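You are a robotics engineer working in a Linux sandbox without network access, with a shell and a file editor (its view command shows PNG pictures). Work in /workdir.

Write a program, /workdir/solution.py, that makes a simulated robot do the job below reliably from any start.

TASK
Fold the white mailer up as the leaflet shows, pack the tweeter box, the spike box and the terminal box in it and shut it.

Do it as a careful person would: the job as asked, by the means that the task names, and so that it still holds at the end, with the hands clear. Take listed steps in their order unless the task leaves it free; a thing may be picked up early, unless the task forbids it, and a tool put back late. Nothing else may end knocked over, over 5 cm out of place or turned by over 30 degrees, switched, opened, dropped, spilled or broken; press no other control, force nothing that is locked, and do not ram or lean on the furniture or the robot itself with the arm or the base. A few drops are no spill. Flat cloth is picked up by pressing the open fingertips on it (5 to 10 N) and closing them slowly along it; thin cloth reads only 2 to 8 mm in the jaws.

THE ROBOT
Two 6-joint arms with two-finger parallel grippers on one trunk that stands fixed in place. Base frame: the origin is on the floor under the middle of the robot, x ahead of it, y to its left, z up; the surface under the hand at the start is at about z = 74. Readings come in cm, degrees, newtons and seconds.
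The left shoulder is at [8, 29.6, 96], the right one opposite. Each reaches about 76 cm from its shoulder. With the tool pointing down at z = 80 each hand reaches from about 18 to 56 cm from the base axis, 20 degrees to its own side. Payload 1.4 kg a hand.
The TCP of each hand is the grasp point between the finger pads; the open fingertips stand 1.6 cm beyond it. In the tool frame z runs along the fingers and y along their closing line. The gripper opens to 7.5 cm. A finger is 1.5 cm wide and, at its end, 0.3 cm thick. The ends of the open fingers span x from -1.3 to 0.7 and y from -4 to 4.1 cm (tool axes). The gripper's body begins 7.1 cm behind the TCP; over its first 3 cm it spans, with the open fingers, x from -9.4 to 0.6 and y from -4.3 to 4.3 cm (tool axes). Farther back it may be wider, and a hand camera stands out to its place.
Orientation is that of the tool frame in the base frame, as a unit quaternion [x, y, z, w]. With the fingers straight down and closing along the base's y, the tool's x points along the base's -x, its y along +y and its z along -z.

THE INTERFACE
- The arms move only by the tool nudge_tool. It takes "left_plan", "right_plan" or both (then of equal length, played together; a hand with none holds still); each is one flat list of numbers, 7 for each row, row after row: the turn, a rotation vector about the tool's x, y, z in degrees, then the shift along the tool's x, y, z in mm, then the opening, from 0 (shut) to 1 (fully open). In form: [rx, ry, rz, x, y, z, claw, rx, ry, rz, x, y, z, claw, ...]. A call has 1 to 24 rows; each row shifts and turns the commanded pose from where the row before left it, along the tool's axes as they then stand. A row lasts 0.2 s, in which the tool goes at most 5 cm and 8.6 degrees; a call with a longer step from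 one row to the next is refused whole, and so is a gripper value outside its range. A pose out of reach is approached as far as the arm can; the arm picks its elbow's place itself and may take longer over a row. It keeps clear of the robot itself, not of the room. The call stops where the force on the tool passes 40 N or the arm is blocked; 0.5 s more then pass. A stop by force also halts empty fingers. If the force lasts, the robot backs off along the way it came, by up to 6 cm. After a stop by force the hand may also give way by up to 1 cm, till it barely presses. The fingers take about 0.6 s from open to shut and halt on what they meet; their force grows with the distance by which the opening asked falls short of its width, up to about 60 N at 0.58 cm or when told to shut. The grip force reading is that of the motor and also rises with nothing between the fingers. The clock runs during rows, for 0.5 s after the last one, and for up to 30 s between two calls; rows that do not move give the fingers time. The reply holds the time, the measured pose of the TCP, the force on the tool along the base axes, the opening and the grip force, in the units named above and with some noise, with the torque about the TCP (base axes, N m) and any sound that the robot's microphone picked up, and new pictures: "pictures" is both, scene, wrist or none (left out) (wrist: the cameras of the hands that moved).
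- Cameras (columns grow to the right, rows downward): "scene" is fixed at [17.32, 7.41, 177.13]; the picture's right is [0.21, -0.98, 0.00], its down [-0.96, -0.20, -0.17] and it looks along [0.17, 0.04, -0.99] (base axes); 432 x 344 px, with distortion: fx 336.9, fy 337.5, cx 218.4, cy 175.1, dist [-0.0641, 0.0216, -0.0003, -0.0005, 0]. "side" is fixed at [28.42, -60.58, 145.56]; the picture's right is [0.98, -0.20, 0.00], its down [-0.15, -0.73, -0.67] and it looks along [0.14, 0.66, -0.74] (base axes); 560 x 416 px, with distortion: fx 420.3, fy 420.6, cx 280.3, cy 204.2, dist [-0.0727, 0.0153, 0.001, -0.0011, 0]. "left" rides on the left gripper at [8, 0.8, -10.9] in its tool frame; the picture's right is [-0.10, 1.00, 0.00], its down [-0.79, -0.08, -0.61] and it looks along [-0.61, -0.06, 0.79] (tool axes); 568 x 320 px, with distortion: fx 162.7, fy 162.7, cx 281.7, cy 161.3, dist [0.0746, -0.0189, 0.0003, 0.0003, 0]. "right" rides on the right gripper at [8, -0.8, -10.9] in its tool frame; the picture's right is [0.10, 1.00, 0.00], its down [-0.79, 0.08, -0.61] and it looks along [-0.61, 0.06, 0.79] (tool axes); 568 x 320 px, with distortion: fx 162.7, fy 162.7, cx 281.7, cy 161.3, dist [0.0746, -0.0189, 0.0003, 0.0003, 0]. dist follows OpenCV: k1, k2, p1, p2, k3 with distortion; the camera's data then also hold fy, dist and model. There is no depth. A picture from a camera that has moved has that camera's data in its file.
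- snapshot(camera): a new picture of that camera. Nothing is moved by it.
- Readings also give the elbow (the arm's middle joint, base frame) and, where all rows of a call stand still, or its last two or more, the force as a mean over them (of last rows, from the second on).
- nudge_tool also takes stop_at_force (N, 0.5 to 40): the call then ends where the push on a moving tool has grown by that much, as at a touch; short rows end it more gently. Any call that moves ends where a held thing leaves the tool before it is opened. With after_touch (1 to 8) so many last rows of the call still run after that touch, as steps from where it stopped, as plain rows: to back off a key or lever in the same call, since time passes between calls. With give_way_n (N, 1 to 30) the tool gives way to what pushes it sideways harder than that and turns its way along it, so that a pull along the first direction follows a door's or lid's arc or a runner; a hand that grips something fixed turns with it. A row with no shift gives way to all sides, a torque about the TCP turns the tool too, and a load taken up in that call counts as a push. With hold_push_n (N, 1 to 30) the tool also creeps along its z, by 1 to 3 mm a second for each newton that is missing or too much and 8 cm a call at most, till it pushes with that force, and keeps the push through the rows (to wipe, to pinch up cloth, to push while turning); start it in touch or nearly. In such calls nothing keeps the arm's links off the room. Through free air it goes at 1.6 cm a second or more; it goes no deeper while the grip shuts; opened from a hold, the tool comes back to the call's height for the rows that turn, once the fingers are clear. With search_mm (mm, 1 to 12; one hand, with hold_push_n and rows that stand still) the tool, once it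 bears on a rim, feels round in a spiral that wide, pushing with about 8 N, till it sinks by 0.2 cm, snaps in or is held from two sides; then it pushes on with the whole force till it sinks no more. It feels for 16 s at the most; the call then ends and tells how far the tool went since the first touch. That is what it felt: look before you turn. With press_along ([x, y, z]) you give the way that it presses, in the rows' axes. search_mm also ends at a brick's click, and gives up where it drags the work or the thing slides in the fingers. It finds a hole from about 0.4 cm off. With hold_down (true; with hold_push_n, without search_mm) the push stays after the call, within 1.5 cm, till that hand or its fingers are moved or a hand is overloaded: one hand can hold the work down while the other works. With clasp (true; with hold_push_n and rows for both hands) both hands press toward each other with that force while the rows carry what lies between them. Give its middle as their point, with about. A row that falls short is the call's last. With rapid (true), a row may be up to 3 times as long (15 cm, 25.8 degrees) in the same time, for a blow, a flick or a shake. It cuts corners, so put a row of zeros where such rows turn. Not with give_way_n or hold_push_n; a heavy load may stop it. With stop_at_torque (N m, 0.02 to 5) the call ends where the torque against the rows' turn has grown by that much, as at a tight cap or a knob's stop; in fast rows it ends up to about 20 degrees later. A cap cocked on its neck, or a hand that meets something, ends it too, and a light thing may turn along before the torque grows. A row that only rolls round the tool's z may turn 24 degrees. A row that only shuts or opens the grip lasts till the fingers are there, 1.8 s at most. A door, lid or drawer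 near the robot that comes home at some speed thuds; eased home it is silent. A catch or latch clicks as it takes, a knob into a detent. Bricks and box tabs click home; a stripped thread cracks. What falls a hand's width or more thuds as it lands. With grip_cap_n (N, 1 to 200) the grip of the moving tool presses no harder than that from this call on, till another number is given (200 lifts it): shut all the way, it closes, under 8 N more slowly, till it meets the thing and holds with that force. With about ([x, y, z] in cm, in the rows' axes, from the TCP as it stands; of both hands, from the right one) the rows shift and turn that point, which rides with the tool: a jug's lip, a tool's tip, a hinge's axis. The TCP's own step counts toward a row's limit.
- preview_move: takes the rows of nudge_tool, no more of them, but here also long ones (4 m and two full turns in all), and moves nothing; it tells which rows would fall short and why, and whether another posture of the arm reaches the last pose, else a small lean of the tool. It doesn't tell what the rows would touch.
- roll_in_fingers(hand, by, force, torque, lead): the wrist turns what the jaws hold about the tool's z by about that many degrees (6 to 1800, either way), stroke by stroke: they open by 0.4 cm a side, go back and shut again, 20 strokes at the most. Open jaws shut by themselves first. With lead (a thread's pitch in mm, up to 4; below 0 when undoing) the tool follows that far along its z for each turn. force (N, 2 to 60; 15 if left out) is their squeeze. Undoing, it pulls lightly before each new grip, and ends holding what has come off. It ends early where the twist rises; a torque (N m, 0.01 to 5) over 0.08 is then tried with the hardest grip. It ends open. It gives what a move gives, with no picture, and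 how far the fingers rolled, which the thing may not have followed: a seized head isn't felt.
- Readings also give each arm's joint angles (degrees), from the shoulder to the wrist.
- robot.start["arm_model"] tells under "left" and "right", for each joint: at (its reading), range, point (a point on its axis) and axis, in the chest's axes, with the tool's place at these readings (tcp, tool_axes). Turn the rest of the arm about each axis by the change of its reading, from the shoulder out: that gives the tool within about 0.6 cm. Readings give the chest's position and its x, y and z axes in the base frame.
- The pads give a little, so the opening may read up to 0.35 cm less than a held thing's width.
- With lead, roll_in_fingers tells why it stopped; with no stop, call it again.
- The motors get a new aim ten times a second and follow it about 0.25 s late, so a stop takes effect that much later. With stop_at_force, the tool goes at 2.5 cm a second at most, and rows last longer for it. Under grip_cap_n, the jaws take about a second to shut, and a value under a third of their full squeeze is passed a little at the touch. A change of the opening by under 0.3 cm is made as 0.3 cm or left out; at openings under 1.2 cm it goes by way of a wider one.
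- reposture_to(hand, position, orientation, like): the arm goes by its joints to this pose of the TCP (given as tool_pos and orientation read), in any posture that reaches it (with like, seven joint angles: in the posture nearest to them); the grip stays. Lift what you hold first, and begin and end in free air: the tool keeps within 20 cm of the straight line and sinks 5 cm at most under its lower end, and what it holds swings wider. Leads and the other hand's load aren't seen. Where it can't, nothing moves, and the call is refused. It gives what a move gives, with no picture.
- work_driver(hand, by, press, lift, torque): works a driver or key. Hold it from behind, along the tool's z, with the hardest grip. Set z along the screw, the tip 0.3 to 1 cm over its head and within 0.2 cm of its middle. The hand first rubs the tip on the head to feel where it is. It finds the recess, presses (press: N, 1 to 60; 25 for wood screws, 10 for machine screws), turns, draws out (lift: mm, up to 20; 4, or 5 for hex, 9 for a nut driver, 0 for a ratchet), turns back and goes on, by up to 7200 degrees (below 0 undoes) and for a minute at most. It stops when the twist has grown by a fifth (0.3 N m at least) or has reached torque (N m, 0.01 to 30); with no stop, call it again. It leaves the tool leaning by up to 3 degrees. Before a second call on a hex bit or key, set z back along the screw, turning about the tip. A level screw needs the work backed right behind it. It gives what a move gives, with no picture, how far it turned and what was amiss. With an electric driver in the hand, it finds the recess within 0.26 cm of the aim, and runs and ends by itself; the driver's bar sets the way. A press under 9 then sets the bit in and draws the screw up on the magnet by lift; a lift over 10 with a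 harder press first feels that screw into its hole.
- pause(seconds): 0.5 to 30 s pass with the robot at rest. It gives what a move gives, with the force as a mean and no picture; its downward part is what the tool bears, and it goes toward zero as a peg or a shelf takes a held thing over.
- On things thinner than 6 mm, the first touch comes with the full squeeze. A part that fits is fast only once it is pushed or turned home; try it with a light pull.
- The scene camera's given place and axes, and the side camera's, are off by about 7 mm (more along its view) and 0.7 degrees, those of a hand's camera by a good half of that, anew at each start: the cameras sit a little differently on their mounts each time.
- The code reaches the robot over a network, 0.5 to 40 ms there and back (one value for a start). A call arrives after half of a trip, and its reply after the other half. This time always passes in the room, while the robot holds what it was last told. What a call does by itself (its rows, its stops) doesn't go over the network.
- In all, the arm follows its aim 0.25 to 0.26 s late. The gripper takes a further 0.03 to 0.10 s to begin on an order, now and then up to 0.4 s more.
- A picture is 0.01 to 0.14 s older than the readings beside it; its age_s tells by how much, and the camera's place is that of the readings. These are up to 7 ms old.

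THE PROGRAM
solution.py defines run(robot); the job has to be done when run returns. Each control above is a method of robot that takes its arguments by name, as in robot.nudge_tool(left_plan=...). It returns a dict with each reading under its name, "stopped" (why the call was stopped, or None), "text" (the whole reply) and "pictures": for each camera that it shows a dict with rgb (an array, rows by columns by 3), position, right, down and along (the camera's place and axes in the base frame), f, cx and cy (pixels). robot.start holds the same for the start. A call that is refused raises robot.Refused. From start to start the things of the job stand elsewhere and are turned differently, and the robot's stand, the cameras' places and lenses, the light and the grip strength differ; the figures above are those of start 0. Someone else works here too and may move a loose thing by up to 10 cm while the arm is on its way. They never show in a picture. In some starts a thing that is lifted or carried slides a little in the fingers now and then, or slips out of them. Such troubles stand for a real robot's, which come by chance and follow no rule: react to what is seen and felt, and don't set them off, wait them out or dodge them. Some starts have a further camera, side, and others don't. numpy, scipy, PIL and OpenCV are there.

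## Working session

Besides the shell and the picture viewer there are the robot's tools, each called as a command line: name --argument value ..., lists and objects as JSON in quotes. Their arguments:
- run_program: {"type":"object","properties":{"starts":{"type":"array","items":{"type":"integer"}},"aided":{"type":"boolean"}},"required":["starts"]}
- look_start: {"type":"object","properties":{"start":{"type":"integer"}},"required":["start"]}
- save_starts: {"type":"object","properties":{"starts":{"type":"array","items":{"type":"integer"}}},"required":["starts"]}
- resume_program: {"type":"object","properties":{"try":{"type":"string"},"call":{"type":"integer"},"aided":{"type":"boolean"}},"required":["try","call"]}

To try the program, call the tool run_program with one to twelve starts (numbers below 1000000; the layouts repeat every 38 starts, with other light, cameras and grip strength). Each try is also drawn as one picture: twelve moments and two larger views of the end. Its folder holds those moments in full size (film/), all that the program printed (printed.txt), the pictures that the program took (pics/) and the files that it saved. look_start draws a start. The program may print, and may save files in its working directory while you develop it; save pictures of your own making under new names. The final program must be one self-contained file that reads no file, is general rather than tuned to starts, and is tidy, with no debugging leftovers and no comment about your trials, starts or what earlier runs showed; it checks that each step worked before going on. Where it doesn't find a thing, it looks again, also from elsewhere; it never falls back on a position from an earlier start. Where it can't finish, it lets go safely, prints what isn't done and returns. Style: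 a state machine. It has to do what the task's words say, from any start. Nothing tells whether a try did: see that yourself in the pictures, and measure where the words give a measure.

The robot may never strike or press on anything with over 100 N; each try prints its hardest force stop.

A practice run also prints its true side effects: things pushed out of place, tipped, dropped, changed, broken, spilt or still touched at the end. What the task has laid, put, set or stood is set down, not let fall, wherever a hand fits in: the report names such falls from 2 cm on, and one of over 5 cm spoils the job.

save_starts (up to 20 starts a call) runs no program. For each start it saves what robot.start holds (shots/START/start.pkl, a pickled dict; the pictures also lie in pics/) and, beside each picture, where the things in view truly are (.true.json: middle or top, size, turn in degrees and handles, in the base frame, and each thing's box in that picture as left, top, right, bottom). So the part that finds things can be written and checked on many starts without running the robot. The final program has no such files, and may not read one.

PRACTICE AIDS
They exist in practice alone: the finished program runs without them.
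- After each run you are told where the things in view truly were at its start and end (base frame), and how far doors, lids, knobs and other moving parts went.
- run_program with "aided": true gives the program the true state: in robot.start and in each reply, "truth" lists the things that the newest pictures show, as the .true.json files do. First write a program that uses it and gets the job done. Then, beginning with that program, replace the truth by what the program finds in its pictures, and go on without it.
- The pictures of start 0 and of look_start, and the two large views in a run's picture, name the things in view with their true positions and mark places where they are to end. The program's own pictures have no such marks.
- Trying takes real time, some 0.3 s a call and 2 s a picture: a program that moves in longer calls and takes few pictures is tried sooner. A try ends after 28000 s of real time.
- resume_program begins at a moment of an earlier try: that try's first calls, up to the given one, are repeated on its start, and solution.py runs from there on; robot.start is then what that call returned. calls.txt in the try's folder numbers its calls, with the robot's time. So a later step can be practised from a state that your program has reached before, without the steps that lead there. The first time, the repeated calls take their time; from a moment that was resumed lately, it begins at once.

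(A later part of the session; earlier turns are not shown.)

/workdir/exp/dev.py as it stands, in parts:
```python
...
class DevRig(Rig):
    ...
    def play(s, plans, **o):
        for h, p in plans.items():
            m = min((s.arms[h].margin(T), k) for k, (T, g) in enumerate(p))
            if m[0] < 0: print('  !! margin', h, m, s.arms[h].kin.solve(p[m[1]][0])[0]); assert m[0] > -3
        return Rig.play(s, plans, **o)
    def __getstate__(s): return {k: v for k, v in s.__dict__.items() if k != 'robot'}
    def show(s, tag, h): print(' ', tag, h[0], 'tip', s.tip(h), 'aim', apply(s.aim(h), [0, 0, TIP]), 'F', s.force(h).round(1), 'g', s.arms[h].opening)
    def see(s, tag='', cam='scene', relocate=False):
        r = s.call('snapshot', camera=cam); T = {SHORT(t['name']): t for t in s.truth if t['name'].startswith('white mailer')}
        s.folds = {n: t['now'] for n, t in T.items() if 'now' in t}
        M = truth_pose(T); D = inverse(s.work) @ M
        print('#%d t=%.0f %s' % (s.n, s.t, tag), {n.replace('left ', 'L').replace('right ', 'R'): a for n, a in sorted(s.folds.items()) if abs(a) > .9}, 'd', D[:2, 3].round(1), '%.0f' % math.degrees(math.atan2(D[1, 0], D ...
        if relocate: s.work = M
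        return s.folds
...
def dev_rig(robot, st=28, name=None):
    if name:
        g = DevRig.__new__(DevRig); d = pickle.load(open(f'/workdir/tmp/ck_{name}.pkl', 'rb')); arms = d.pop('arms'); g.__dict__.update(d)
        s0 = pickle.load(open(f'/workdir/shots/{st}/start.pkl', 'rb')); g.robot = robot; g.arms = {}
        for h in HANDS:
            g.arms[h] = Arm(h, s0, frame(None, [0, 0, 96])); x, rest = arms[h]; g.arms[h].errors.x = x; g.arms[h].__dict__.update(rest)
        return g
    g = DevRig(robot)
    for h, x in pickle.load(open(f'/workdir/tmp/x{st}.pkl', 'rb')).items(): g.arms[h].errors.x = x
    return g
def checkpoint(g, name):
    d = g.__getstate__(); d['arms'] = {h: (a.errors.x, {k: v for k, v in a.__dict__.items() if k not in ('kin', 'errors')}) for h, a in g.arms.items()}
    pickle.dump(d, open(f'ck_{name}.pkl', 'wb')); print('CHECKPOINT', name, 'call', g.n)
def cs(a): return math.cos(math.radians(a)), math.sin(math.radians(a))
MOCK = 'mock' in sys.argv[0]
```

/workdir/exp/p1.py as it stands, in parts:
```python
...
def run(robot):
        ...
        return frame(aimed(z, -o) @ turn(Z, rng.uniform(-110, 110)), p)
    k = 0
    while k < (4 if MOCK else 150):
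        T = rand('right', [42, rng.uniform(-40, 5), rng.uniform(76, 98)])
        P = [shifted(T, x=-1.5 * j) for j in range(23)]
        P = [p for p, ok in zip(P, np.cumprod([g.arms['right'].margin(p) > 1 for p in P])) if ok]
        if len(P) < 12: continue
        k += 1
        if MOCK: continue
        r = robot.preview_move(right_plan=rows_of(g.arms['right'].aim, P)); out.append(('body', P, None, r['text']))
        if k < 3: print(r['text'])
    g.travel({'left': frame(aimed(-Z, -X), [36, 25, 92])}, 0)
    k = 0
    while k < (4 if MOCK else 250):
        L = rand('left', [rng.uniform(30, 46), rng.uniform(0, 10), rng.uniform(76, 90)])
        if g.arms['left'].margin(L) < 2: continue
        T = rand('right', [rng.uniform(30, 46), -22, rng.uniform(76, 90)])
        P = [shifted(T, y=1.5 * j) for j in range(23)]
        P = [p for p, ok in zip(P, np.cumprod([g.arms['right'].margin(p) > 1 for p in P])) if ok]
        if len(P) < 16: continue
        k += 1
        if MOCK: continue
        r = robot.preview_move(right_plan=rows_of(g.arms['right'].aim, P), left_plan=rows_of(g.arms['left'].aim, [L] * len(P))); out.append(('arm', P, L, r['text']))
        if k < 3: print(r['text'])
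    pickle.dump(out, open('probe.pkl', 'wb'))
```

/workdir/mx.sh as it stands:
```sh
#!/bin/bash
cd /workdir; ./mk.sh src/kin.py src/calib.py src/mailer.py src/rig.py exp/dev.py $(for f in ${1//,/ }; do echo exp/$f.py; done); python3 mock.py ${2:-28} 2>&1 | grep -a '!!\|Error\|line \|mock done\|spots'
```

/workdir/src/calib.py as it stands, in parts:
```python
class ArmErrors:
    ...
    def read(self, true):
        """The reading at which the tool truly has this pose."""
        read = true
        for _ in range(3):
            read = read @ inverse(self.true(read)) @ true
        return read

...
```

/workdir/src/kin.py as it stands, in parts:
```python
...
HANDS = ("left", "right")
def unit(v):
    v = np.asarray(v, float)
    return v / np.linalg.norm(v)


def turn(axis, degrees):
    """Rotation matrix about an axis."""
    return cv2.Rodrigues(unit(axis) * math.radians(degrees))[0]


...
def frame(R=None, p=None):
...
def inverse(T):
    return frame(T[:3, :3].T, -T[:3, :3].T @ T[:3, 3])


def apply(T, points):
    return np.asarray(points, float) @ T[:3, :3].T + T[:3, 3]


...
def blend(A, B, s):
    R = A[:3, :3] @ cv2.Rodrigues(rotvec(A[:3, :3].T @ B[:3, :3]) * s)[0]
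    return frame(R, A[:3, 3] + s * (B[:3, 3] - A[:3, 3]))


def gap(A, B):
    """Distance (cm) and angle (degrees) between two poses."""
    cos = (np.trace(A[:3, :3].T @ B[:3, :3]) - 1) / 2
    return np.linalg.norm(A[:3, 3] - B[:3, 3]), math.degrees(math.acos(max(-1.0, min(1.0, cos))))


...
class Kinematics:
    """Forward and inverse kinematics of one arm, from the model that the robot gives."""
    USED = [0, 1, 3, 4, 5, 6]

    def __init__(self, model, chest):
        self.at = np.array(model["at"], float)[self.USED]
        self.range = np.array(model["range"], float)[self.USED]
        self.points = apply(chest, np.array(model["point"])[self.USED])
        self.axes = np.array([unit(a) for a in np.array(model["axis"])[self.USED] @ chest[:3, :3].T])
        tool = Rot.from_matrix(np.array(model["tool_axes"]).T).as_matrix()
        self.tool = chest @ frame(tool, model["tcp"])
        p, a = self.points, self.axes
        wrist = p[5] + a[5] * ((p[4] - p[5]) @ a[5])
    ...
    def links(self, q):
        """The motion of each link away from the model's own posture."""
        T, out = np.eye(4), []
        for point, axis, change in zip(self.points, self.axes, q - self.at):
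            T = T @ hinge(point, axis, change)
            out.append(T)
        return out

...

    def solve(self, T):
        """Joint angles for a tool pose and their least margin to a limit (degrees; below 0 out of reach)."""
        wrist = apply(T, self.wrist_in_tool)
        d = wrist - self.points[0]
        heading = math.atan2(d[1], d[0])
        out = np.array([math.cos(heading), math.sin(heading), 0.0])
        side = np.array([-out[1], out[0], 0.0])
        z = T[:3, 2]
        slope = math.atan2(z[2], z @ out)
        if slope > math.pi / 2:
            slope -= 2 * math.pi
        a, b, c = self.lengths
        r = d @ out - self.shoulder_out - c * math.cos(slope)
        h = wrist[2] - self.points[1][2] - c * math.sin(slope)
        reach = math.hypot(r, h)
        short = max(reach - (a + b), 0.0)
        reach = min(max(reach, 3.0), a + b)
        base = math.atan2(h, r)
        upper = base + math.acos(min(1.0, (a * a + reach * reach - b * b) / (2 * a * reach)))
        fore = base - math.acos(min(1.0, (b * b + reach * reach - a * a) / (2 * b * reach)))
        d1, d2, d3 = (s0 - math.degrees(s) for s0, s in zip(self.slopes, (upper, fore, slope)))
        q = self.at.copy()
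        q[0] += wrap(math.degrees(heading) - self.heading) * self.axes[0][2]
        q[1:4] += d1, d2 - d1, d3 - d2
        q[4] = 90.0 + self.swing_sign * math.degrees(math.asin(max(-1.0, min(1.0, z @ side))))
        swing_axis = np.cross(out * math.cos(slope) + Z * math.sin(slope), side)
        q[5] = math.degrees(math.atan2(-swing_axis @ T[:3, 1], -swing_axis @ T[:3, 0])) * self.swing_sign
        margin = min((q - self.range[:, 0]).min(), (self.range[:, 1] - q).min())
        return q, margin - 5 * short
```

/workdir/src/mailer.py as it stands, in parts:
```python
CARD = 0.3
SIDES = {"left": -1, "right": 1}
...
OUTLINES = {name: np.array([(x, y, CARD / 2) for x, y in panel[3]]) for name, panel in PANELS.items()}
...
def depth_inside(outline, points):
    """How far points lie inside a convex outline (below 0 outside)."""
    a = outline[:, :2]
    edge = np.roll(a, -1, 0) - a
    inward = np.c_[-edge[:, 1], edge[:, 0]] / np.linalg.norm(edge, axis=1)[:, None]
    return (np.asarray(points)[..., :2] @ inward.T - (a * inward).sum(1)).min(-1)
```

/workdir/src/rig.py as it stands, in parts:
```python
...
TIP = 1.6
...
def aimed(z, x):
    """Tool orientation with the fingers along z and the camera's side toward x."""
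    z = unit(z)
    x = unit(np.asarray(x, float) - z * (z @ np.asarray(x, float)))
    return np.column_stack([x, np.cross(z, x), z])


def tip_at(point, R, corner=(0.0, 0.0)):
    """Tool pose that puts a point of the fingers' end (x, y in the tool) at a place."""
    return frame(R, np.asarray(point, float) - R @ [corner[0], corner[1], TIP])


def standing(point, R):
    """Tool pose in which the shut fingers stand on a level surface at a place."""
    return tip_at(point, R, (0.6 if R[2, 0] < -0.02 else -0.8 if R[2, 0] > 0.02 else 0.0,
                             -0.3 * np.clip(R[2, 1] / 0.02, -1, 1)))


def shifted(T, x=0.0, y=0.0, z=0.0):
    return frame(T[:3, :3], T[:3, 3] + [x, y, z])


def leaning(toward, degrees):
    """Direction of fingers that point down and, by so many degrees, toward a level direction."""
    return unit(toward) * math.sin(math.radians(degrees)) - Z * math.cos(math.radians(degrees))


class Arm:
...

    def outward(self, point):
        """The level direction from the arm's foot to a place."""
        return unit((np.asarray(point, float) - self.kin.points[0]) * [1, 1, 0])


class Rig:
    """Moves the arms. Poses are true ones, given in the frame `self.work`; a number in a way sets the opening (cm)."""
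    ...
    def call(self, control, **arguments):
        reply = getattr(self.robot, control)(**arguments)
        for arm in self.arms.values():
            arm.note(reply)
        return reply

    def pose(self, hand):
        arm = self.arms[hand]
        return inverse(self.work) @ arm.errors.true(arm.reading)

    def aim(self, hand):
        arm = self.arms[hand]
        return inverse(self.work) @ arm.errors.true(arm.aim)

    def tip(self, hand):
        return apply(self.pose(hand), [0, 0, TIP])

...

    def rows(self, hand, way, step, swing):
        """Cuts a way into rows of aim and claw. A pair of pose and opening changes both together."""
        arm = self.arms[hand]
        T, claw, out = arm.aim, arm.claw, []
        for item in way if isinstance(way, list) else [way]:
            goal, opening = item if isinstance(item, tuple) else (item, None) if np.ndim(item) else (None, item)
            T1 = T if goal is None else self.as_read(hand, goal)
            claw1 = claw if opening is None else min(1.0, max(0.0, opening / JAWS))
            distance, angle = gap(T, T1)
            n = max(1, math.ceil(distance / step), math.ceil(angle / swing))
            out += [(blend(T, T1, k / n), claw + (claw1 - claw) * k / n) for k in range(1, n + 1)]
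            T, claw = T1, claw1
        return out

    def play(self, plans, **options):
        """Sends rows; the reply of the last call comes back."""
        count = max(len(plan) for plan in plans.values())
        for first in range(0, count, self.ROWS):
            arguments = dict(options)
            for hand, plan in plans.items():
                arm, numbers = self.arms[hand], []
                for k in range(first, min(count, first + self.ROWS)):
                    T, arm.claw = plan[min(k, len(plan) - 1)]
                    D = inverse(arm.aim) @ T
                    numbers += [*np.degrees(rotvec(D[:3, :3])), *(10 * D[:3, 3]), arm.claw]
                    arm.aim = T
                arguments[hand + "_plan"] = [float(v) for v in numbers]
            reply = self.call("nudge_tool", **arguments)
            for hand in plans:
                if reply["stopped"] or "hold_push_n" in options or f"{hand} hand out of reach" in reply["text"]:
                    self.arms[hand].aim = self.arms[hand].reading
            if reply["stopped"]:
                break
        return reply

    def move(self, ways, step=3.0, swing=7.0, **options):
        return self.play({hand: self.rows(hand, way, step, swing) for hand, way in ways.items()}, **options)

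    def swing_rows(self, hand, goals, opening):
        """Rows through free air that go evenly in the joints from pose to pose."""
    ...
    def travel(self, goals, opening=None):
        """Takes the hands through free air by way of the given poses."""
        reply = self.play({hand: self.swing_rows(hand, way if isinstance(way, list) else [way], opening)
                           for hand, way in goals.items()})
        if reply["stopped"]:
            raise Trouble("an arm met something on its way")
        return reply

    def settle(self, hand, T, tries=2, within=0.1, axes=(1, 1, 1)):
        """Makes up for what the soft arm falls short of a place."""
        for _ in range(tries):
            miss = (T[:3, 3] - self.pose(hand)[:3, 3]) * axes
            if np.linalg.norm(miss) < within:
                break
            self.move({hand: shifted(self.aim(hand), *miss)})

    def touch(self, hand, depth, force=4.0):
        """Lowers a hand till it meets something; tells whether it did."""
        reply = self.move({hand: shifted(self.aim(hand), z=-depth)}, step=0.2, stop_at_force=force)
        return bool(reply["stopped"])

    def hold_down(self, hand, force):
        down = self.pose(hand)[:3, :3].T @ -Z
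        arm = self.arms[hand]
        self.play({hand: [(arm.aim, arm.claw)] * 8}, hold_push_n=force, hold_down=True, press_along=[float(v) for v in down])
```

View /workdir/tmp/a.png

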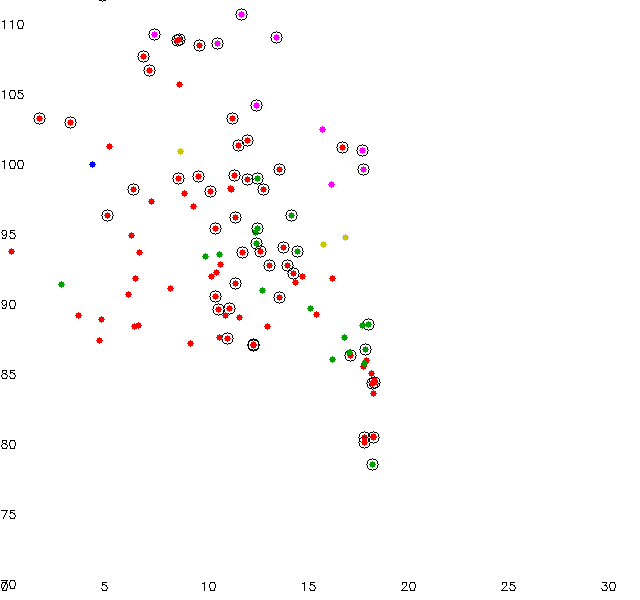

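```bash
cd /workdir; python3 - <<'E'
s=open('src/kin.py').read()
s=s.replace('''    def solve(self, T):''','''    def spheres(self, T):
        """Centres and radii of spheres that roughly fill the hand (the first HAND of them) and the arm."""
        L, p = self.links(self.solve(T)[0]), self.points
        wrist, swing = apply(T, self.wrist_in_tool), apply(L[3], p[4])
        shoulder, elbow, pitch = apply(L[0], p[1]), apply(L[1], p[2]), apply(L[2], p[3])
        parts = [(apply(T, [[0, 0, 0.6], [-1.2, 0, -1.6], [4, 0, -11.8]]), 1.0),
                 (apply(T, [[-2.4, 0, -4], [8.3, 0, -11.3]]), 2.4),
                 (apply(T, [[x, y, -7.2] for x in (-7.2, -4.4, -1.6) for y in (-2.2, 2.2)]), 2.3),
                 (apply(T, [[-4.4, 0, -10.5], [-4.4, 0, -13.5]]), 3.0),
                 (np.linspace(wrist, wrist + 1.45 * (swing - wrist), 3), 4.3), (np.linspace(pitch, swing, 3), 4.5),
                 (np.linspace(elbow, pitch, 8), 3.3), (np.linspace(shoulder, elbow, 7), 4.7)]
        return np.vstack([c for c, _ in parts]), np.concatenate([[r] * len(c) for c, r in parts])

    def solve(self, T):''')
s=s.replace("    USED = [0, 1, 3, 4, 5, 6]\n","    USED = [0, 1, 3, 4, 5, 6]\n    HAND = 13\n")
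open('src/kin.py','w').write(s)
s=open('src/rig.py').read()
s=s.replace('''    def outward(self, point):''','''    def body_clearance(self, T):
        """How far hand and wrist keep from the robot's plate and from the arm's own foot."""
        centres, radii = (a[:self.kin.HAND + 6] for a in self.kin.spheres(T))
        foot = self.kin.points[0]
        plate = np.maximum(centres[:, 0] - foot[0] - 10.0, centres[:, 2] - foot[2] + 5.0)
        return (np.minimum(plate, np.linalg.norm((centres - foot)[:, :2], axis=1) - 7.0) - radii).min()

    def outward(self, point):''')
s=s.replace('''    def rows(self, hand''','''    def arms_gap(self, left, right):
        (a, ra), (b, rb) = (self.arms[hand].kin.spheres(self.work @ T) for hand, T in zip(HANDS, (left, right)))
        return (np.linalg.norm(a[:, None] - b, axis=2) - ra[:, None] - rb).min()

    def rows(self, hand''')
open('src/rig.py','w').write(s)
s=open('exp/dev.py').read()
s=s.replace("        return Rig.play(s, plans, **o)","""        if MOCK:
            n = max(len(p) for p in plans.values()); W = inverse(s.work)
            P = {h: [plans[h][min(k, len(plans[h]) - 1)][0] if h in plans else s.arms[h].aim for k in range(n)] for h in HANDS}
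            m = min(s.arms_gap(W @ a, W @ b) for a, b in zip(P['left'], P['right']))
            if m < 1.5: print('  !! arms gap %.1f' % m, 'call', s.n + 1)
            for h in plans:
                m = min(s.arms[h].body_clearance(T) for T in P[h])
                if m < .5: print('  !! body %.1f' % m, h, 'call', s.n + 1)
        return Rig.play(s, plans, **o)""")
open('exp/dev.py','w').write(s)
E
cat > exp/drag.py <<'E'
def level_pose(x, y, yaw): return frame(turn(Z, yaw), [x, y, 74.0])
def yaw_of(T): return math.degrees(math.atan2(T[1, 0], T[0, 0]))
def pressing(g, hand, point, lean=15):
    out = unit(g.arms[hand].outward(point) + [0, SIDES[hand], 0]); return standing(point, aimed(leaning(out, lean), -out))
def drag(g, M, goal, edge=22.3):
    spots = np.array([(x, y, CARD) for x in np.arange(-24, 25, 1.0) for y in np.arange(-12, 31, 1.0)])
    depth = np.array([depth_inside(o, spots) for o in OUTLINES.values()]); size = np.array([np.linalg.norm(o - o.mean(0), axis=1).mean() for o in OUTLINES.values()])[depth.argmax(0)]
    spots, size = spots[depth.max(0) > 1.6], size[depth.max(0) > 1.6]
    path = [blend(M, goal, s) for s in np.linspace(0, 1, 5)]
    P = np.array([apply(T, spots) for T in path])
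    good = {}
    for h in HANDS:
        r = np.linalg.norm((P - g.arms[h].kin.points[0])[..., :2], axis=2)
        good[h] = np.minimum(np.minimum(52 - r.max(0), r.min(0) - 24), 2 * (P[..., 0].min(0) - max(edge + 1, 26)))
    sep = (P[:, :, None, 1] - P[:, None, :, 1]).min(0)
    score = np.minimum(np.minimum(np.minimum(good['left'][:, None], good['right'][None, :]), sep - 14), 2) - 5 * (size[:, None] + size) / (np.linalg.norm(spots[:, None] - spots, axis=2) + 1)
    i, j = np.unravel_index(score.argmax(), score.shape); print('spots', spots[i], spots[j], score.max())
    g.work = np.eye(4); K = dict(zip(HANDS, (i, j)))
    W = {h: shifted(pressing(g, h, P[2, k]), *(P[0, k] - P[2, k])) for h, k in K.items()}
    g.travel({h: shifted(W[h], z=4) for h in HANDS}, 0)
    g.move({h: shifted(W[h], z=-.3) for h in HANDS}, step=1.0)
    for h in HANDS: g.show('down', h)
    n = int(max(np.linalg.norm(P[-1, k] - P[0, k]) for k in K.values()) / 1.2) + 2
    Ts = [M] * 4 + [blend(M, goal, s) for s in np.linspace(0, 1.08, min(n, 20))]
    g.move({h: [shifted(W[h], *(apply(T, spots[k]) - P[0, k] - [0, 0, .3])) for T in Ts] for h, k in K.items()}, hold_push_n=6, press_along=[float(v) for v in W['left'][:3, :3].T @ -Z])
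    for h in HANDS: g.show('end', h); print('   goal', P[-1, K[h]])
    g.move({h: shifted(g.pose(h), z=6) for h in HANDS}, step=2)
E
cat > exp/f1.py <<'E'
def run(robot):
    g = dev_rig(robot); g.see(relocate=True); M = g.work
    for k, goal in enumerate([level_pose(35, 0, -45), level_pose(36, -3, 0), level_pose(36, -3, 0)]):
        drag(g, M, goal); g.work = goal; g.see(relocate=True); M = goal if MOCK else g.work
        if abs(yaw_of(M)) < 5: break
    checkpoint(g, 'A')
E
./mx.sh drag,f1
```

```text
spots [-13.   18.    0.3] [13.  -8.   0.3] 0.9339694372796794
spots [-4.  29.   0.3] [ 12.  -11.    0.3] 0.6230701165688752
mock done 8 calls 19.600000000000005
```

run_program --starts '[28]' --aided true

```text
start 28: the program ran to its end; ended at 29 s after 16 calls; force stops 0; side effects: none; picture: runs/023_start28/film.png
truly, at the start (base frame, cm): white mailer middle [35.5, 1.8, 74.1], turned -90.0 degrees; tweeter box middle [50.2, 34.7, 74.9], turned 11.0 degrees; white mailer inside top [35.9, 1.8, 74.3], turned -90.0 degrees; spike box middle [58.6, -23.6, 74.8], turned 80.0 degrees; terminal box middle [41.7, -29.9, 74.8], turned 43.0 degrees; white mailer left outer wall middle [35.4, 15.8, 74.1], turned to -0.0 degrees (shut 90.0, open 0.0); white mailer left front ear middle [26.0, 14.4, 74.1], turned to -0.0 degrees (shut 90.0, open 0.0); white mailer left wall top middle [35.4, 19.8, 74.1], turned to 0.0 degrees (shut 90.0, open 0.0); red lead middle [36.4, -63.0, 74.3]; white mailer front wall middle [25.9, 1.8, 74.1], turned to -0.0 degrees (shut 90.0, open 0.0); white mailer left back ear middle [44.8, 14.5, 74.1], turned to 0.0 degrees (shut 90.0, open 0.0); white mailer left inner wall middle [35.4, 23.7, 74.1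], turned to 0.0 degrees (shut 90.0, open 0.0); white mailer back wall middle [45.0, 1.8, 74.1], turned to -0.0 degrees (shut 90.0, open 0.0); red plug middle [48.8, -60.6, 74.7], turned -90.0 degrees; red plug middle [48.8, -65.4, 74.7], turned -90.0 degrees; white mailer right front ear middle [26.1, -10.9, 74.1], turned to -0.0 degrees (shut 90.0, open 0.0)
truly, at the end (base frame, cm): white mailer middle [32.7, 1.1, 74.2], turned -20.0 degrees; tweeter box middle [50.2, 34.7, 74.9], turned 11.0 degrees; white mailer inside top [32.9, 1.5, 74.3], turned -20.0 degrees; spike box middle [58.6, -23.6, 74.8], turned 80.0 degrees; terminal box middle [41.7, -29.9, 74.8], turned 43.0 degrees; white mailer right lid wing middle [50.4, 14.8, 74.2], turned to 0.1 degrees (shut 90.0, open 0.0); white mailer lid middle [39.2, 18.9, 74.2], turned to 0.1 degrees (shut 90.0, open 0.0); white mailer right inner wall middle [53.3, -6.4, 74.2], turned to 0.0 degrees (shut 90.0, open 0.0); white mailer right front ear middle [41.4, -12.1, 74.2], turned to 0.0 degrees (shut 90.0, open 0.0); white mailer right wall top middle [49.6, -5.1, 74.2], turned to -0.0 degrees (shut 90.0, open 0.0); white mailer tuck flap middle [42.3, 27.4, 74.2], turned to 0.2 degrees (shut 90.0, open 0.0); white mailer right outer wall middle [45.9, -3.7, 74.2], turned to 0.0 degrees (shut 90.0, open 0.0); white mailer right back ear middle [47.8, 5.6, 74.2], turned to 0.1 degrees (shut 90.0, open 0.0); white mailer back wall middle [36.0, 10.1, 74.2], turned to -0.2 degrees (shut 90.0, open 0.0); white mailer left lid wing middle [28.0, 23.0, 74.2], turned to 0.0 degrees (shut 90.0, open 0.0); white mailer front wall middle [29.5, -7.9, 74.2], turned to 0.1 degrees (shut 90.0, open 0.0)
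truly, parts that move: white mailer left outer wall turns from 90 (shut) to 0 (open) degrees: -0 at the start, -0 to -0 on the way, -0 at the end; white mailer left front ear turns from 90 (shut) to 0 (open) degrees: -0 at the start, -0 to -0 on the way, -0 at the end; white mailer left wall top turns from 90 (shut) to 0 (open) degrees: 0 at the start, 0 to 0 on the way, 0 at the end; white mailer front wall turns from 90 (shut) to 0 (open) degrees: -0 at the start, -0 to 0.1 on the way, 0.1 at the end; white mailer left back ear turns from 90 (shut) to 0 (open) degrees: 0 at the start, 0 to 0.1 on the way, 0.1 at the end; white mailer left inner wall turns from 90 (shut) to 0 (open) degrees: 0 at the start, 0 to 0 on the way, 0 at the end; white mailer back wall turns from 90 (shut) to 0 (open) degrees: -0 at the start, -0.2 to -0 on the way, -0.2 at the end; white mailer right front ear turns from 90 (shut) to 0 (open) degrees: -0 at the start, -0.1 to 0.1 on the way, 0 at the end
#1 t=0  {} d [35.5  1.8] -90 
spots [-13.   18.    0.3] [13.  -8.   0.3] 0.9339694372796794
  down l tip [54.03 14.04 74.92] aim [53.78 14.43 74.16] F [ 0.8 -0.1  0.9] g 0.0
  down r tip [ 28.05 -10.74  74.66] aim [ 27.84 -10.75  74.16] F [-0.9 -0.6  3.3] g 0.0
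  end l tip [43.45 20.04 74.3 ] aim [43.45 20.04 74.3 ] F [ 3.3 -0.8  6.3] g 0.0
   goal [38.54 21.92 74.3 ]
  end r tip [ 37.79 -13.99  74.61] aim [ 37.79 -13.99  74.61] F [-4.4 -0.4  4.7] g 0.0
   goal [ 38.54 -14.85  74.3 ]
#6 t=11  {} d [-0.2  0.6] -11 
spots [-5.  27.   0.3] [ 12.  -11.    0.3] 0.29581459888694117
  down l tip [49.82 20.2  73.97] aim [55.24 19.38 74.16] F [-1.7 -0.7 18.7] g 0.0
  down r tip [ 35.27 -15.18  74.6 ] aim [ 33.24 -15.07  74.16] F [-4.  -2.1 12.5] g 0.0
  end l tip [23.8  23.86 74.45] aim [23.8  23.86 74.45] F [ 0.6  1.  -0.7] g 0.0
   goal [31.  24.  74.3]
  end r tip [ 49.68 -13.51  74.46] aim [ 49.68 -13.51  74.46] F [-2.7 -1.4  0.6] g 0.0
   goal [ 48.  -14.   74.3]
#11 t=21  {} d [-2.3  4.6] -28 
spots [11.  21.   0.3] [ 12.  -11.    0.3] 0.7804713045756748
  down l tip [54.02 14.38 75.24] aim [53.69 14.41 74.16] F [-1.6 -0.3  1.1] g 0.0
  down r tip [ 40.96 -12.8   74.66] aim [ 39.37 -13.29  74.16] F [-2.4 -1.2  6.1] g 0.0
  end l tip [51.27 16.35 74.38] aim [51.27 16.35 74.38] F [ 3.  -1.4  4.9] g 0.0
   goal [47.  18.  74.3]
  end r tip [ 48.92 -12.81  74.38] aim [ 48.92 -12.81  74.38] F [-4.9 -0.5  3.7] g 0.0
   goal [ 48.  -14.   74.3]
#16 t=29  {} d [-3.3  4.1] -20 
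CHECKPOINT A call 16
```

```bash
cd /workdir; python3 - <<'E'
s=open('src/rig.py').read()
s=s.replace('''if reply["stopped"] or "hold_push_n" in options or f"{hand} hand out of reach" in reply["text"]:''','''if reply["stopped"] or f"{hand} hand out of reach" in reply["text"]:''')
s=s.replace('''        reply = self.play({hand: self.swing_rows(''','''        for hand in goals:
            arm = self.arms[hand]
            if gap(arm.aim, arm.reading)[0] > 0.6:
                arm.aim = frame(arm.aim[:3, :3], arm.reading[:3, 3])
        reply = self.play({hand: self.swing_rows(''')
open('src/rig.py','w').write(s)
s=open('exp/drag.py').read()
i=s.index("    Ts = [M] * 4")
s=s[:i]+'''    Ts = [M] * 4 + [blend(M, goal, s) for s in np.linspace(0, 1.0, min(n, 20))]
    push = dict(hold_push_n=4, press_along=[float(v) for v in W['left'][:3, :3].T @ -Z])
    g.move({h: [shifted(W[h], *(apply(T, spots[k]) - P[0, k] - [0, 0, .3])) for T in Ts] for h, k in K.items()}, **push)
    for _ in range(2):
        miss = {h: (P[-1, k] - g.tip(h)) * [1, 1, 0] for h, k in K.items()}
        for h in HANDS: g.show('end', h); print('   miss', miss[h])
        if max(np.linalg.norm(m) for m in miss.values()) < 1: break
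        g.move({h: shifted(g.aim(h), *miss[h]) for h in HANDS}, step=1, **push)
    g.move({h: shifted(g.aim(h), *((g.tip(h) - apply(g.aim(h), [0, 0, TIP])) * [1, 1, 0] + [0, 0, 7])) for h in HANDS}, step=2)
    for h in HANDS: g.show('up', h)
'''
open('exp/drag.py','w').write(s)
E
./mx.sh drag,f1
```

```text
spots [-13.   18.    0.3] [13.  -8.   0.3] 0.9339694372796794
spots [-4.  29.   0.3] [ 12.  -11.    0.3] 0.6230701165688752
mock done 8 calls 19.600000000000005
```

run_program --starts '[28]' --aided true

```text
start 28: the program ran to its end; ended at 36 s after 21 calls; force stops 0; side effects: none; picture: runs/024_start28/film.png
truly, at the start (base frame, cm): white mailer middle [35.5, 1.8, 74.1], turned -90.0 degrees; tweeter box middle [50.2, 34.7, 74.9], turned 11.0 degrees; white mailer inside top [35.9, 1.8, 74.3], turned -90.0 degrees; spike box middle [58.6, -23.6, 74.8], turned 80.0 degrees; terminal box middle [41.7, -29.9, 74.8], turned 43.0 degrees; white mailer left outer wall middle [35.4, 15.8, 74.1], turned to -0.0 degrees (shut 90.0, open 0.0); white mailer left front ear middle [26.0, 14.4, 74.1], turned to -0.0 degrees (shut 90.0, open 0.0); white mailer left wall top middle [35.4, 19.8, 74.1], turned to 0.0 degrees (shut 90.0, open 0.0); red lead middle [36.4, -63.0, 74.3]; white mailer front wall middle [25.9, 1.8, 74.1], turned to -0.0 degrees (shut 90.0, open 0.0); white mailer left back ear middle [44.8, 14.5, 74.1], turned to 0.0 degrees (shut 90.0, open 0.0); white mailer left inner wall middle [35.4, 23.7, 74.1], turned to 0.0 degrees (shut 90.0, open 0.0); white mailer back wall middle [45.0, 1.8, 74.1], turned to -0.0 degrees (shut 90.0, open 0.0); red plug middle [48.8, -60.6, 74.7], turned -90.0 degrees; red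 plug middle [48.8, -65.4, 74.7], turned -90.0 degrees; white mailer right front ear middle [26.1, -10.9, 74.1], turned to -0.0 degrees (shut 90.0, open 0.0)
truly, at the end (base frame, cm): white mailer middle [35.6, -3.6, 74.2], turned -1.0 degrees; tweeter box middle [50.2, 34.7, 74.9], turned 11.0 degrees; white mailer inside top [35.6, -3.2, 74.3], turned -1.0 degrees; spike box middle [58.6, -23.6, 74.8], turned 80.0 degrees; terminal box middle [41.7, -29.9, 74.8], turned 43.0 degrees; white mailer right front ear middle [48.1, -13.3, 74.2], turned to 0.0 degrees (shut 90.0, open 0.0); white mailer right lid wing middle [47.9, 15.1, 74.2], turned to 0.0 degrees (shut 90.0, open 0.0); white mailer right outer wall middle [49.6, -3.9, 74.2], turned to 0.0 degrees (shut 90.0, open 0.0); white mailer right wall top middle [53.6, -3.9, 74.2], turned to 0.1 degrees (shut 90.0, open 0.0); white mailer lid middle [35.9, 15.3, 74.2], turned to 0.0 degrees (shut 90.0, open 0.0); white mailer right back ear middle [48.4, 5.6, 74.2], turned to 0.1 degrees (shut 90.0, open 0.0); white mailer right inner wall middle [57.5, -4.0, 74.2], turned to -0.0 degrees (shut 90.0, open 0.0); white mailer front wall middle [35.4, -13.1, 74.2], turned to 0.0 degrees (shut 90.0, open 0.0); white mailer tuck flap middle [36.1, 24.4, 74.2], turned to 0.1 degrees (shut 90.0, open 0.0); white mailer back wall middle [35.8, 6.0, 74.2], turned to -0.1 degrees (shut 90.0, open 0.0); white mailer left lid wing middle [24.0, 15.5, 74.2], turned to 0.1 degrees (shut 90.0, open 0.0)
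truly, parts that move: white mailer left outer wall turns from 90 (shut) to 0 (open) degrees: -0 at the start, -0 to -0 on the way, -0 at the end; white mailer left front ear turns from 90 (shut) to 0 (open) degrees: -0 at the start, -0 to -0 on the way, -0 at the end; white mailer left wall top turns from 90 (shut) to 0 (open) degrees: 0 at the start, 0 to 0 on the way, 0 at the end; white mailer front wall turns from 90 (shut) to 0 (open) degrees: -0 at the start, -0 to 0.1 on the way, 0 at the end; white mailer left back ear turns from 90 (shut) to 0 (open) degrees: 0 at the start, 0 to 0.1 on the way, 0.1 at the end; white mailer left inner wall turns from 90 (shut) to 0 (open) degrees: 0 at the start, 0 to 0 on the way, 0 at the end; white mailer back wall turns from 90 (shut) to 0 (open) degrees: -0 at the start, -0.1 to -0 on the way, -0.1 at the end; white mailer right front ear turns from 90 (shut) to 0 (open) degrees: -0 at the start, -0.1 to -0 on the way, 0 at the end
down r tip [ 28.   -10.75  74.66] aim [ 27.84 -10.75  74.16] F [-0.8 -1.   3.6] g 0.0
  end l tip [43.56 20.09 74.35] aim [38.89 21.46 74.16] F [ 4.3 -1.4  3.6] g 0.0
   miss [-5.02  1.83 -0.  ]
  end r tip [ 37.98 -14.21  74.66] aim [ 38.82 -14.35  74.16] F [-4.6 -1.4  4.2] g 0.0
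   miss [ 0.55 -0.64 -0.  ]
  end l tip [39.08 21.42 74.06] aim [33.87 23.29 74.16] F [ 3.1 -2.9  7.4] g 0.0
   miss [-0.54  0.5   0.  ]
  end r tip [ 38.98 -14.32  74.68] aim [ 39.37 -14.99  74.16] F [-1.2  0.5  4.4] g 0.0
   miss [-0.45 -0.53 -0.  ]
  up l tip [38.73 21.3  78.86] aim [39.08 21.42 81.16] F [-0.6  0.3 -1.2] g 0.0
  up r tip [ 38.51 -14.68  80.1 ] aim [ 38.98 -14.32  81.16] F [-0.7 -0.4 -0.7] g 0.0
#7 t=13  {} d [-0.5  0.1] -10 
spots [-4.  27.   0.3] [ 12.  -11.    0.3] 0.5627429179985377
  down l tip [55.88 18.17 75.43] aim [55.1  18.57 74.16] F [-3.   1.2  0.2] g 0.0
  down r tip [ 33.48 -14.69  75.26] aim [ 32.8  -15.23  74.16] F [-0.2 -0.8  0.8] g 0.0
  end l tip [38.2  23.11 74.3 ] aim [32.38 23.56 74.16] F [4.1 1.8 6.2] g 0.0
   miss [-6.2   0.89  0.  ]
  end r tip [ 48.17 -13.35  74.64] aim [ 48.33 -13.52  74.16] F [-2.9 -2.3  3. ] g 0.0
   miss [-0.17 -0.65 -0.  ]
  end l tip [32.89 22.54 74.28] aim [26.18 24.45 74.16] F [ 3.6 -2.   5.1] g 0.0
   miss [-0.89  1.46  0.  ]
  end r tip [ 48.44 -13.17  74.67] aim [ 48.16 -14.18  74.16] F [0.1 0.4 4.1] g 0.0
   miss [-0.44 -0.83 -0.  ]
  up l tip [32.34 23.25 79.06] aim [31.99 23.38 81.16] F [-0.8  1.1 -0.2] g 0.0
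  up r tip [ 48.58 -12.89  79.58] aim [ 48.42 -13.15  81.16] F [-0.2  0.  -0.9] g 0.0
#14 t=26  {} d [-2.2 -0.6] -6 
spots [11.  21.   0.3] [ 12.  -11.    0.3] 0.7804713045756748
  down l tip [48.17 15.58 75.06] aim [47.48 15.55 74.16] F [-0.5 -0.3  0.2] g 0.0
  down r tip [ 45.17 -15.05  75.83] aim [ 44.84 -15.42  74.16] F [-0.6 -0.3 -0.8] g 0.0
  end l tip [48.56 16.28 74.37] aim [47.34 17.53 74.16] F [ 1.  -1.9  4.1] g 0.0
   miss [-1.56  1.72 -0.  ]
  end r tip [ 47.19 -14.21  74.62] aim [ 48.33 -13.52  74.16] F [-3.9 -1.7  4. ] g 0.0
   miss [ 0.81  0.21 -0.  ]
  end l tip [48.4  17.17 74.44] aim [45.78 19.25 74.16] F [ 1.9 -2.5  3.4] g 0.0
   miss [-1.4   0.83 -0.  ]
  end r tip [ 48.79 -13.52  74.66] aim [ 49.14 -13.31  74.16] F [-2.2 -0.5  2.5] g 0.0
   miss [-0.79 -0.48 -0.  ]
  up l tip [48.42 17.89 79.76] aim [47.77 17.84 81.16] F [-2.1 -0.1  0.2] g 0.0
  up r tip [ 48.72 -13.54  79.73] aim [ 48.95 -13.48  81.16] F [ 1.   0.8 -0.6] g 0.0
#21 t=36  {} d [-0.4 -0.6] -1 
CHECKPOINT A call 21
```

```bash
cd /workdir; cp runs/024*/ck_A.pkl tmp/; cat > exp/lib.py <<'E'
def hold(g, hand, point, R, force=22):
    T = standing([*point, CARD], R)
    g.travel({hand: shifted(T, z=4)}, 0)
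    g.move({hand: shifted(T, z=.8)}, step=1.5); g.settle(hand, shifted(T, z=.8), 1, .2)
    g.move({hand: shifted(g.aim(hand), z=-2.5)}, step=.6)
    g.hold_down(hand, force); g.show('hold', hand)
def lift_off(g, hand, dz=6):
    g.move({hand: shifted(g.pose(hand), z=dz + 3)}, step=2)
def pry(g, hand, edge, inward, x, length, angles, deep=2.0, lead=1.0, tilt=0, cam='side'):
    """edge: point on the table at the panel's edge; inward: direction toward the hinge"""
    edge = np.array([*edge, 0.0]); R = aimed(leaning(inward, tilt), x)
    P = lambda u, z: standing(edge + inward * (u - .3) + Z * z, R)
    g.travel({hand: P(-1.0, 4)}, 0)
    g.move({hand: P(-1.0, 1.0)}, step=1.5); g.settle(hand, P(-1.0, 1.0), 1, .15)
    g.touch(hand, 2.2); dz = g.pose(hand)[2, 3] - P(0, 0)[2, 3]; print('  touch dz %.2f' % dz)
    g.move({hand: [P(0, dz - .2), P(deep, dz - .2)]}, step=.4); g.show('in', hand)
    a0 = 0
    for a in angles:
        way = []
        for k in np.arange(a0 + 5, a + 1, 5):
            c, s = cs(k); r = length - deep
            way.append(P(length - r * c + lead * s, dz + r * s + lead * c + .35 * deep * s))
        g.move({hand: way}, step=.3); a0 = a; g.show('pry%d' % a, hand); g.see(cam=cam)
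E
cat > exp/f2.py <<'E'
def run(robot):
    g = dev_rig(robot, name='A')
    g.travel({'right': standing([-3, -15, 6], aimed(-Z, -X))}, 0)
    hold(g, 'left', (-3, 1), aimed(leaning(-Y, 25), -X))
    g.see(relocate=not MOCK)
    pry(g, 'right', (-3, -13.15), Y, -X, 7.25, (10, 25, 40, 55), cam='right')
    g.move({'right': shifted(g.aim('right'), y=-6, z=1)}, step=1); a0 = g.see('rel').get('front', 0)
    if a0 < 10 and not MOCK: return
    g.call('pause', seconds=10); g.see('10s')
    P = lambda y, z: tip_at([-3, y, z], aimed(leaning(Y, 50), -X))
    arc = lambda a, r=5.5: P(-5.9 - r * cs(a)[0] - .35 * cs(a)[1], .15 + r * cs(a)[1] - .35 * cs(a)[0])
    g.move({'right': [P(-15, 2), P(-13, 1.5)]})
    for a in (70, 90, 110, 130):
        g.move({'right': [arc(k) for k in range(max(20, int(a0) - 10), a + 1, 5)]}, step=.8); g.show('a%d' % a, 'right'); g.see(cam='right')
        g.move({'right': [arc(k) for k in range(a, max(15, a - 56), -10)]}, step=1); a0 = g.see('rel', cam='right').get('front', 30)
        g.call('pause', seconds=10); g.see('10s', cam='right')
    g.call('pause', seconds=30); g.see('40s', cam='right')
    g.call('pause', seconds=30); g.see('70s', cam='right')
E
./mx.sh lib,f2
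```

```text
  !! arms gap -8.0 call 31
  !! arms gap -6.5 call 32
  !! margin right (np.float64(-24.360604247509592), 0) [ 4.62 92.5  13.78 88.99 88.71 60.41]
  File "/workdir/mock.py", line 25, in <module>
    os.makedirs('/workdir/tmp/mock',exist_ok=True); os.chdir('/workdir/tmp/mock'); m=Mock(int(sys.argv[1])); S.run(m); print('mock done',m.calls,'calls',m.r['time_s'])
  File "/workdir/solution.py", line 554, in run
  File "/workdir/solution.py", line 541, in pry
  File "/workdir/solution.py", line 415, in move
  File "/workdir/solution.py", line 485, in play
    if m[0] < 0: print('  !! margin', h, m, s.arms[h].kin.solve(p[m[1]][0])[0]); assert m[0] > -3
AssertionError
```

```bash
cd /workdir; python3 - <<'E'
s=open('exp/dev.py').read()
s=s.replace("g.arms[h].__dict__.update(rest)\n","g.arms[h].__dict__.update(rest)\n            if MOCK: robot.T[h] = g.arms[h].aim.copy(); robot.r.pop(h + '_tool_pos', 0)\n")
s=s.replace("        if relocate: s.work = M","        if relocate and not (MOCK and s.n > 1): s.work = M")
open('exp/dev.py','w').write(s)
E
./mx.sh lib,f2
```

```text
mock done 25 calls 51.30000000000002
```

resume_program --try "024_start28" --call 21 --aided true

```text
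start 28: the program ran to its end; ended at 62 s after 22 calls; force stops 0; side effects: mailer is still touched; picture: runs/025_start28/film.png
truly, at the start (base frame, cm): white mailer middle [35.5, 1.8, 74.1], turned -90.0 degrees; tweeter box middle [50.2, 34.7, 74.9], turned 11.0 degrees; white mailer inside top [35.9, 1.8, 74.3], turned -90.0 degrees; spike box middle [58.6, -23.6, 74.8], turned 80.0 degrees; terminal box middle [41.7, -29.9, 74.8], turned 43.0 degrees; white mailer left outer wall middle [35.4, 15.8, 74.1], turned to -0.0 degrees (shut 90.0, open 0.0); white mailer left front ear middle [26.0, 14.4, 74.1], turned to -0.0 degrees (shut 90.0, open 0.0); white mailer left wall top middle [35.4, 19.8, 74.1], turned to 0.0 degrees (shut 90.0, open 0.0); red lead middle [36.4, -63.0, 74.3]; white mailer front wall middle [25.9, 1.8, 74.1], turned to -0.0 degrees (shut 90.0, open 0.0); white mailer left back ear middle [44.8, 14.5, 74.1], turned to 0.0 degrees (shut 90.0, open 0.0); white mailer left inner wall middle [35.4, 23.7, 74.1], turned to 0.0 degrees (shut 90.0, open 0.0); white mailer back wall middle [45.0, 1.8, 74.1], turned to -0.0 degrees (shut 90.0, open 0.0); red plug middle [48.8, -60.6, 74.7], turned -90.0 degrees; red plug middle [48.8, -65.4, 74.7], turned -90.0 degrees; white mailer right front ear middle [26.1, -10.9, 74.1], turned to -0.0 degrees (shut 90.0, open 0.0)
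truly, at the end (base frame, cm): white mailer middle [36.3, -5.7, 74.1], turned -1.0 degrees; tweeter box middle [50.2, 34.7, 74.9], turned 11.0 degrees; white mailer inside top [36.3, -5.3, 74.3], turned -1.0 degrees; spike box middle [58.6, -23.6, 74.8], turned 80.0 degrees; terminal box middle [41.7, -29.9, 74.8], turned 43.0 degrees; white mailer back wall middle [36.5, 3.9, 74.1], turned to 0.0 degrees (shut 90.0, open 0.0); white mailer front wall middle [36.2, -15.2, 74.2], turned to 0.0 degrees (shut 90.0, open 0.0); white mailer left outer wall middle [22.3, -5.4, 74.2], turned to 0.0 degrees (shut 90.0, open 0.0); white mailer left back ear middle [23.9, 4.0, 74.2], turned to 0.1 degrees (shut 90.0, open 0.0); white mailer left front ear middle [23.5, -14.9, 74.2], turned to 0.1 degrees (shut 90.0, open 0.0); white mailer left wall top middle [18.4, -5.4, 74.2], turned to -0.0 degrees (shut 90.0, open 0.0); white mailer right outer wall middle [50.3, -5.9, 74.2], turned to 0.1 degrees (shut 90.0, open 0.0); white mailer right back ear middle [49.1, 3.5, 74.2], turned to 0.1 degrees (shut 90.0, open 0.0); white mailer lid middle [36.7, 13.3, 74.2], turned to -0.0 degrees (shut 90.0, open 0.0); white mailer right front ear middle [48.8, -15.3, 74.2], turned to 0.2 degrees (shut 90.0, open 0.0); white mailer left inner wall middle [14.4, -5.3, 74.2], turned to 0.0 degrees (shut 90.0, open 0.0)
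truly, parts that move: white mailer left outer wall turns from 90 (shut) to 0 (open) degrees: -0 at the start, -0.3 to 0.1 on the way, 0 at the end; white mailer left front ear turns from 90 (shut) to 0 (open) degrees: -0 at the start, -0 to 0.1 on the way, 0.1 at the end; white mailer left wall top turns from 90 (shut) to 0 (open) degrees: 0 at the start, 0 to 0 on the way, -0 at the end; white mailer front wall turns from 90 (shut) to 0 (open) degrees: -0 at the start, -0 to 8.3 on the way, 0 at the end; white mailer left back ear turns from 90 (shut) to 0 (open) degrees: 0 at the start, 0 to 0.1 on the way, 0.1 at the end; white mailer left inner wall turns from 90 (shut) to 0 (open) degrees: 0 at the start, 0 to 0 on the way, 0 at the end; white mailer back wall turns from 90 (shut) to 0 (open) degrees: -0 at the start, -0.1 to -0 on the way, 0 at the end; white mailer right front ear turns from 90 (shut) to 0 (open) degrees: -0 at the start, -0.1 to 0.2 on the way, 0.2 at the end
  hold l tip [-2.52 -0.66 -0.06] aim [-3.05  0.86 -1.81] F [-2.2  7.7 18.1] g 0.0
#28 t=45  {} d [ 0.4 -1.3] 0 
  touch dz 0.27
  in r tip [ -3.14 -13.71   0.26] aim [ -3.   -11.45   0.07] F [-0.2 -6.2  2.5] g 0.0
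  pry10 r tip [ -3.17 -13.63   1.36] aim [ -3.   -11.2    2.28] F [ 1.6 -5.1 -1.7] g 0.0
#35 t=54  {'front': 8.3} d [ 0.3 -0.7] 0 
  pry25 r tip [ -3.29 -11.15   3.14] aim [ -3.   -10.54   3.69] F [-0.5 -0.5 -0.4] g 0.0
#37 t=56  {} d [ 0.3 -0.8] -0 
  pry40 r tip [ -3.23 -10.06   4.29] aim [-3.   -9.58  4.86] F [ 0.  -1.6 -1. ] g 0.0
#39 t=58  {} d [ 0.3 -0.8] -0 
  pry55 r tip [-3.29 -8.95  5.26] aim [-3.   -8.39  5.71] F [ 0.3 -0.8 -0.8] g 0.0
#41 t=60  {} d [ 0.3 -0.8] -0 
#43 t=62 rel {} d [ 0.3 -0.8] -0
```

```bash
cd /workdir; cat > exp/lib.py <<'E'
def hold(g, hand, point, force=22):
    out = g.work[:3, :3].T @ g.arms[hand].outward(apply(g.work, [*point, 0]))
    T = standing([*point, CARD], aimed(leaning(out, 11), -out))
    g.travel({hand: shifted(T, z=4)}, 0)
    g.move({hand: shifted(T, z=.8)}, step=1.5); g.settle(hand, shifted(T, z=.8), 1, .2)
    g.move({hand: shifted(g.aim(hand), z=-2.5)}, step=.6)
    g.hold_down(hand, force); g.show('hold', hand)
def lift_off(g, hand, dz=6):
    g.move({hand: shifted(g.pose(hand), z=dz + 3)}, step=2)
def pry(g, hand, edge, inward, x, length, angles, deep=2.0, lead=1.0, tilt=10, w=3.2, cam='side'):
    """edge: point on the table at the panel's edge; inward: direction toward the hinge"""
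    edge = np.array([*edge, 0.0]); R = aimed(leaning(inward, tilt), x); y = -np.sign(R[:, 1] @ inward) * w / 2
    P = lambda u, z: tip_at(edge + inward * u + Z * (z + .05), R, (0, y))
    g.travel({hand: P(-1.2, 4)}, w)
    g.move({hand: P(-1.2, 1.0)}, step=1.5); g.settle(hand, P(-1.2, 1.0), 1, .15)
    g.touch(hand, 2.2); dz = g.pose(hand)[2, 3] - P(0, 0)[2, 3]; print('  touch dz %.2f' % dz)
    g.move({hand: [P(0, dz - .2), P(deep, dz - .2)]}, step=.4); g.show('in', hand)
    a0 = 0
    for a in angles:
        way = []
        for k in np.arange(a0 + 5, a + 1, 5):
            c, s = cs(k); r = length - deep
            way.append(P(length - r * c + lead * s, dz + r * s + lead * c + .35 * deep * s))
        g.move({hand: way}, step=.3); a0 = a; g.show('pry%d' % a, hand); f = g.see(cam=cam)
        if max(f.values()) < 2 and not MOCK: break
E
sed -i "s/hold(g, 'left', (-3, 1), aimed(leaning(-Y, 25), -X))/hold(g, 'left', (-3, 3))/" exp/f2.py; ./mx.sh lib,f2
```

```text
  !! arms gap 1.3 call 32
  !! arms gap 1.3 call 33
  !! arms gap 1.2 call 35
  !! arms gap -0.0 call 37
  !! arms gap -1.5 call 39
  !! arms gap -0.9 call 41
  !! arms gap 1.5 call 52
  !! arms gap 1.5 call 54
  !! arms gap 0.2 call 58
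  !! arms gap 0.2 call 60
  !! arms gap -0.9 call 64
  !! arms gap -0.9 call 67
mock done 25 calls 51.100000000000016
```

```bash
cd /workdir; python3 - <<'E'
s=open('exp/lib.py').read()
s=s.replace("P = lambda u, z: tip_at(edge + inward * u + Z * (z + .05), R, (0, y))","P = lambda u, z, more=0: tip_at(edge + inward * u + Z * (z + .05), aimed(leaning(inward, tilt + more), x), (0, y))")
s=s.replace("dz + r * s + lead * c + .35 * deep * s))","dz + r * s + lead * c + .35 * deep * s, .5 * k))")
open('exp/lib.py','w').write(s)
E
sed -i "s/hold(g, 'left', (-3, 3))/hold(g, 'left', (-4, 4))/; s/leaning(Y, 50)/leaning(Y, 58)/" exp/f2.py; ./mx.sh lib,f2
```

```text
  !! arms gap 0.6 call 58
  !! arms gap 0.6 call 60
  !! arms gap 0.1 call 64
  !! arms gap 0.2 call 67
mock done 25 calls 50.50000000000001
```

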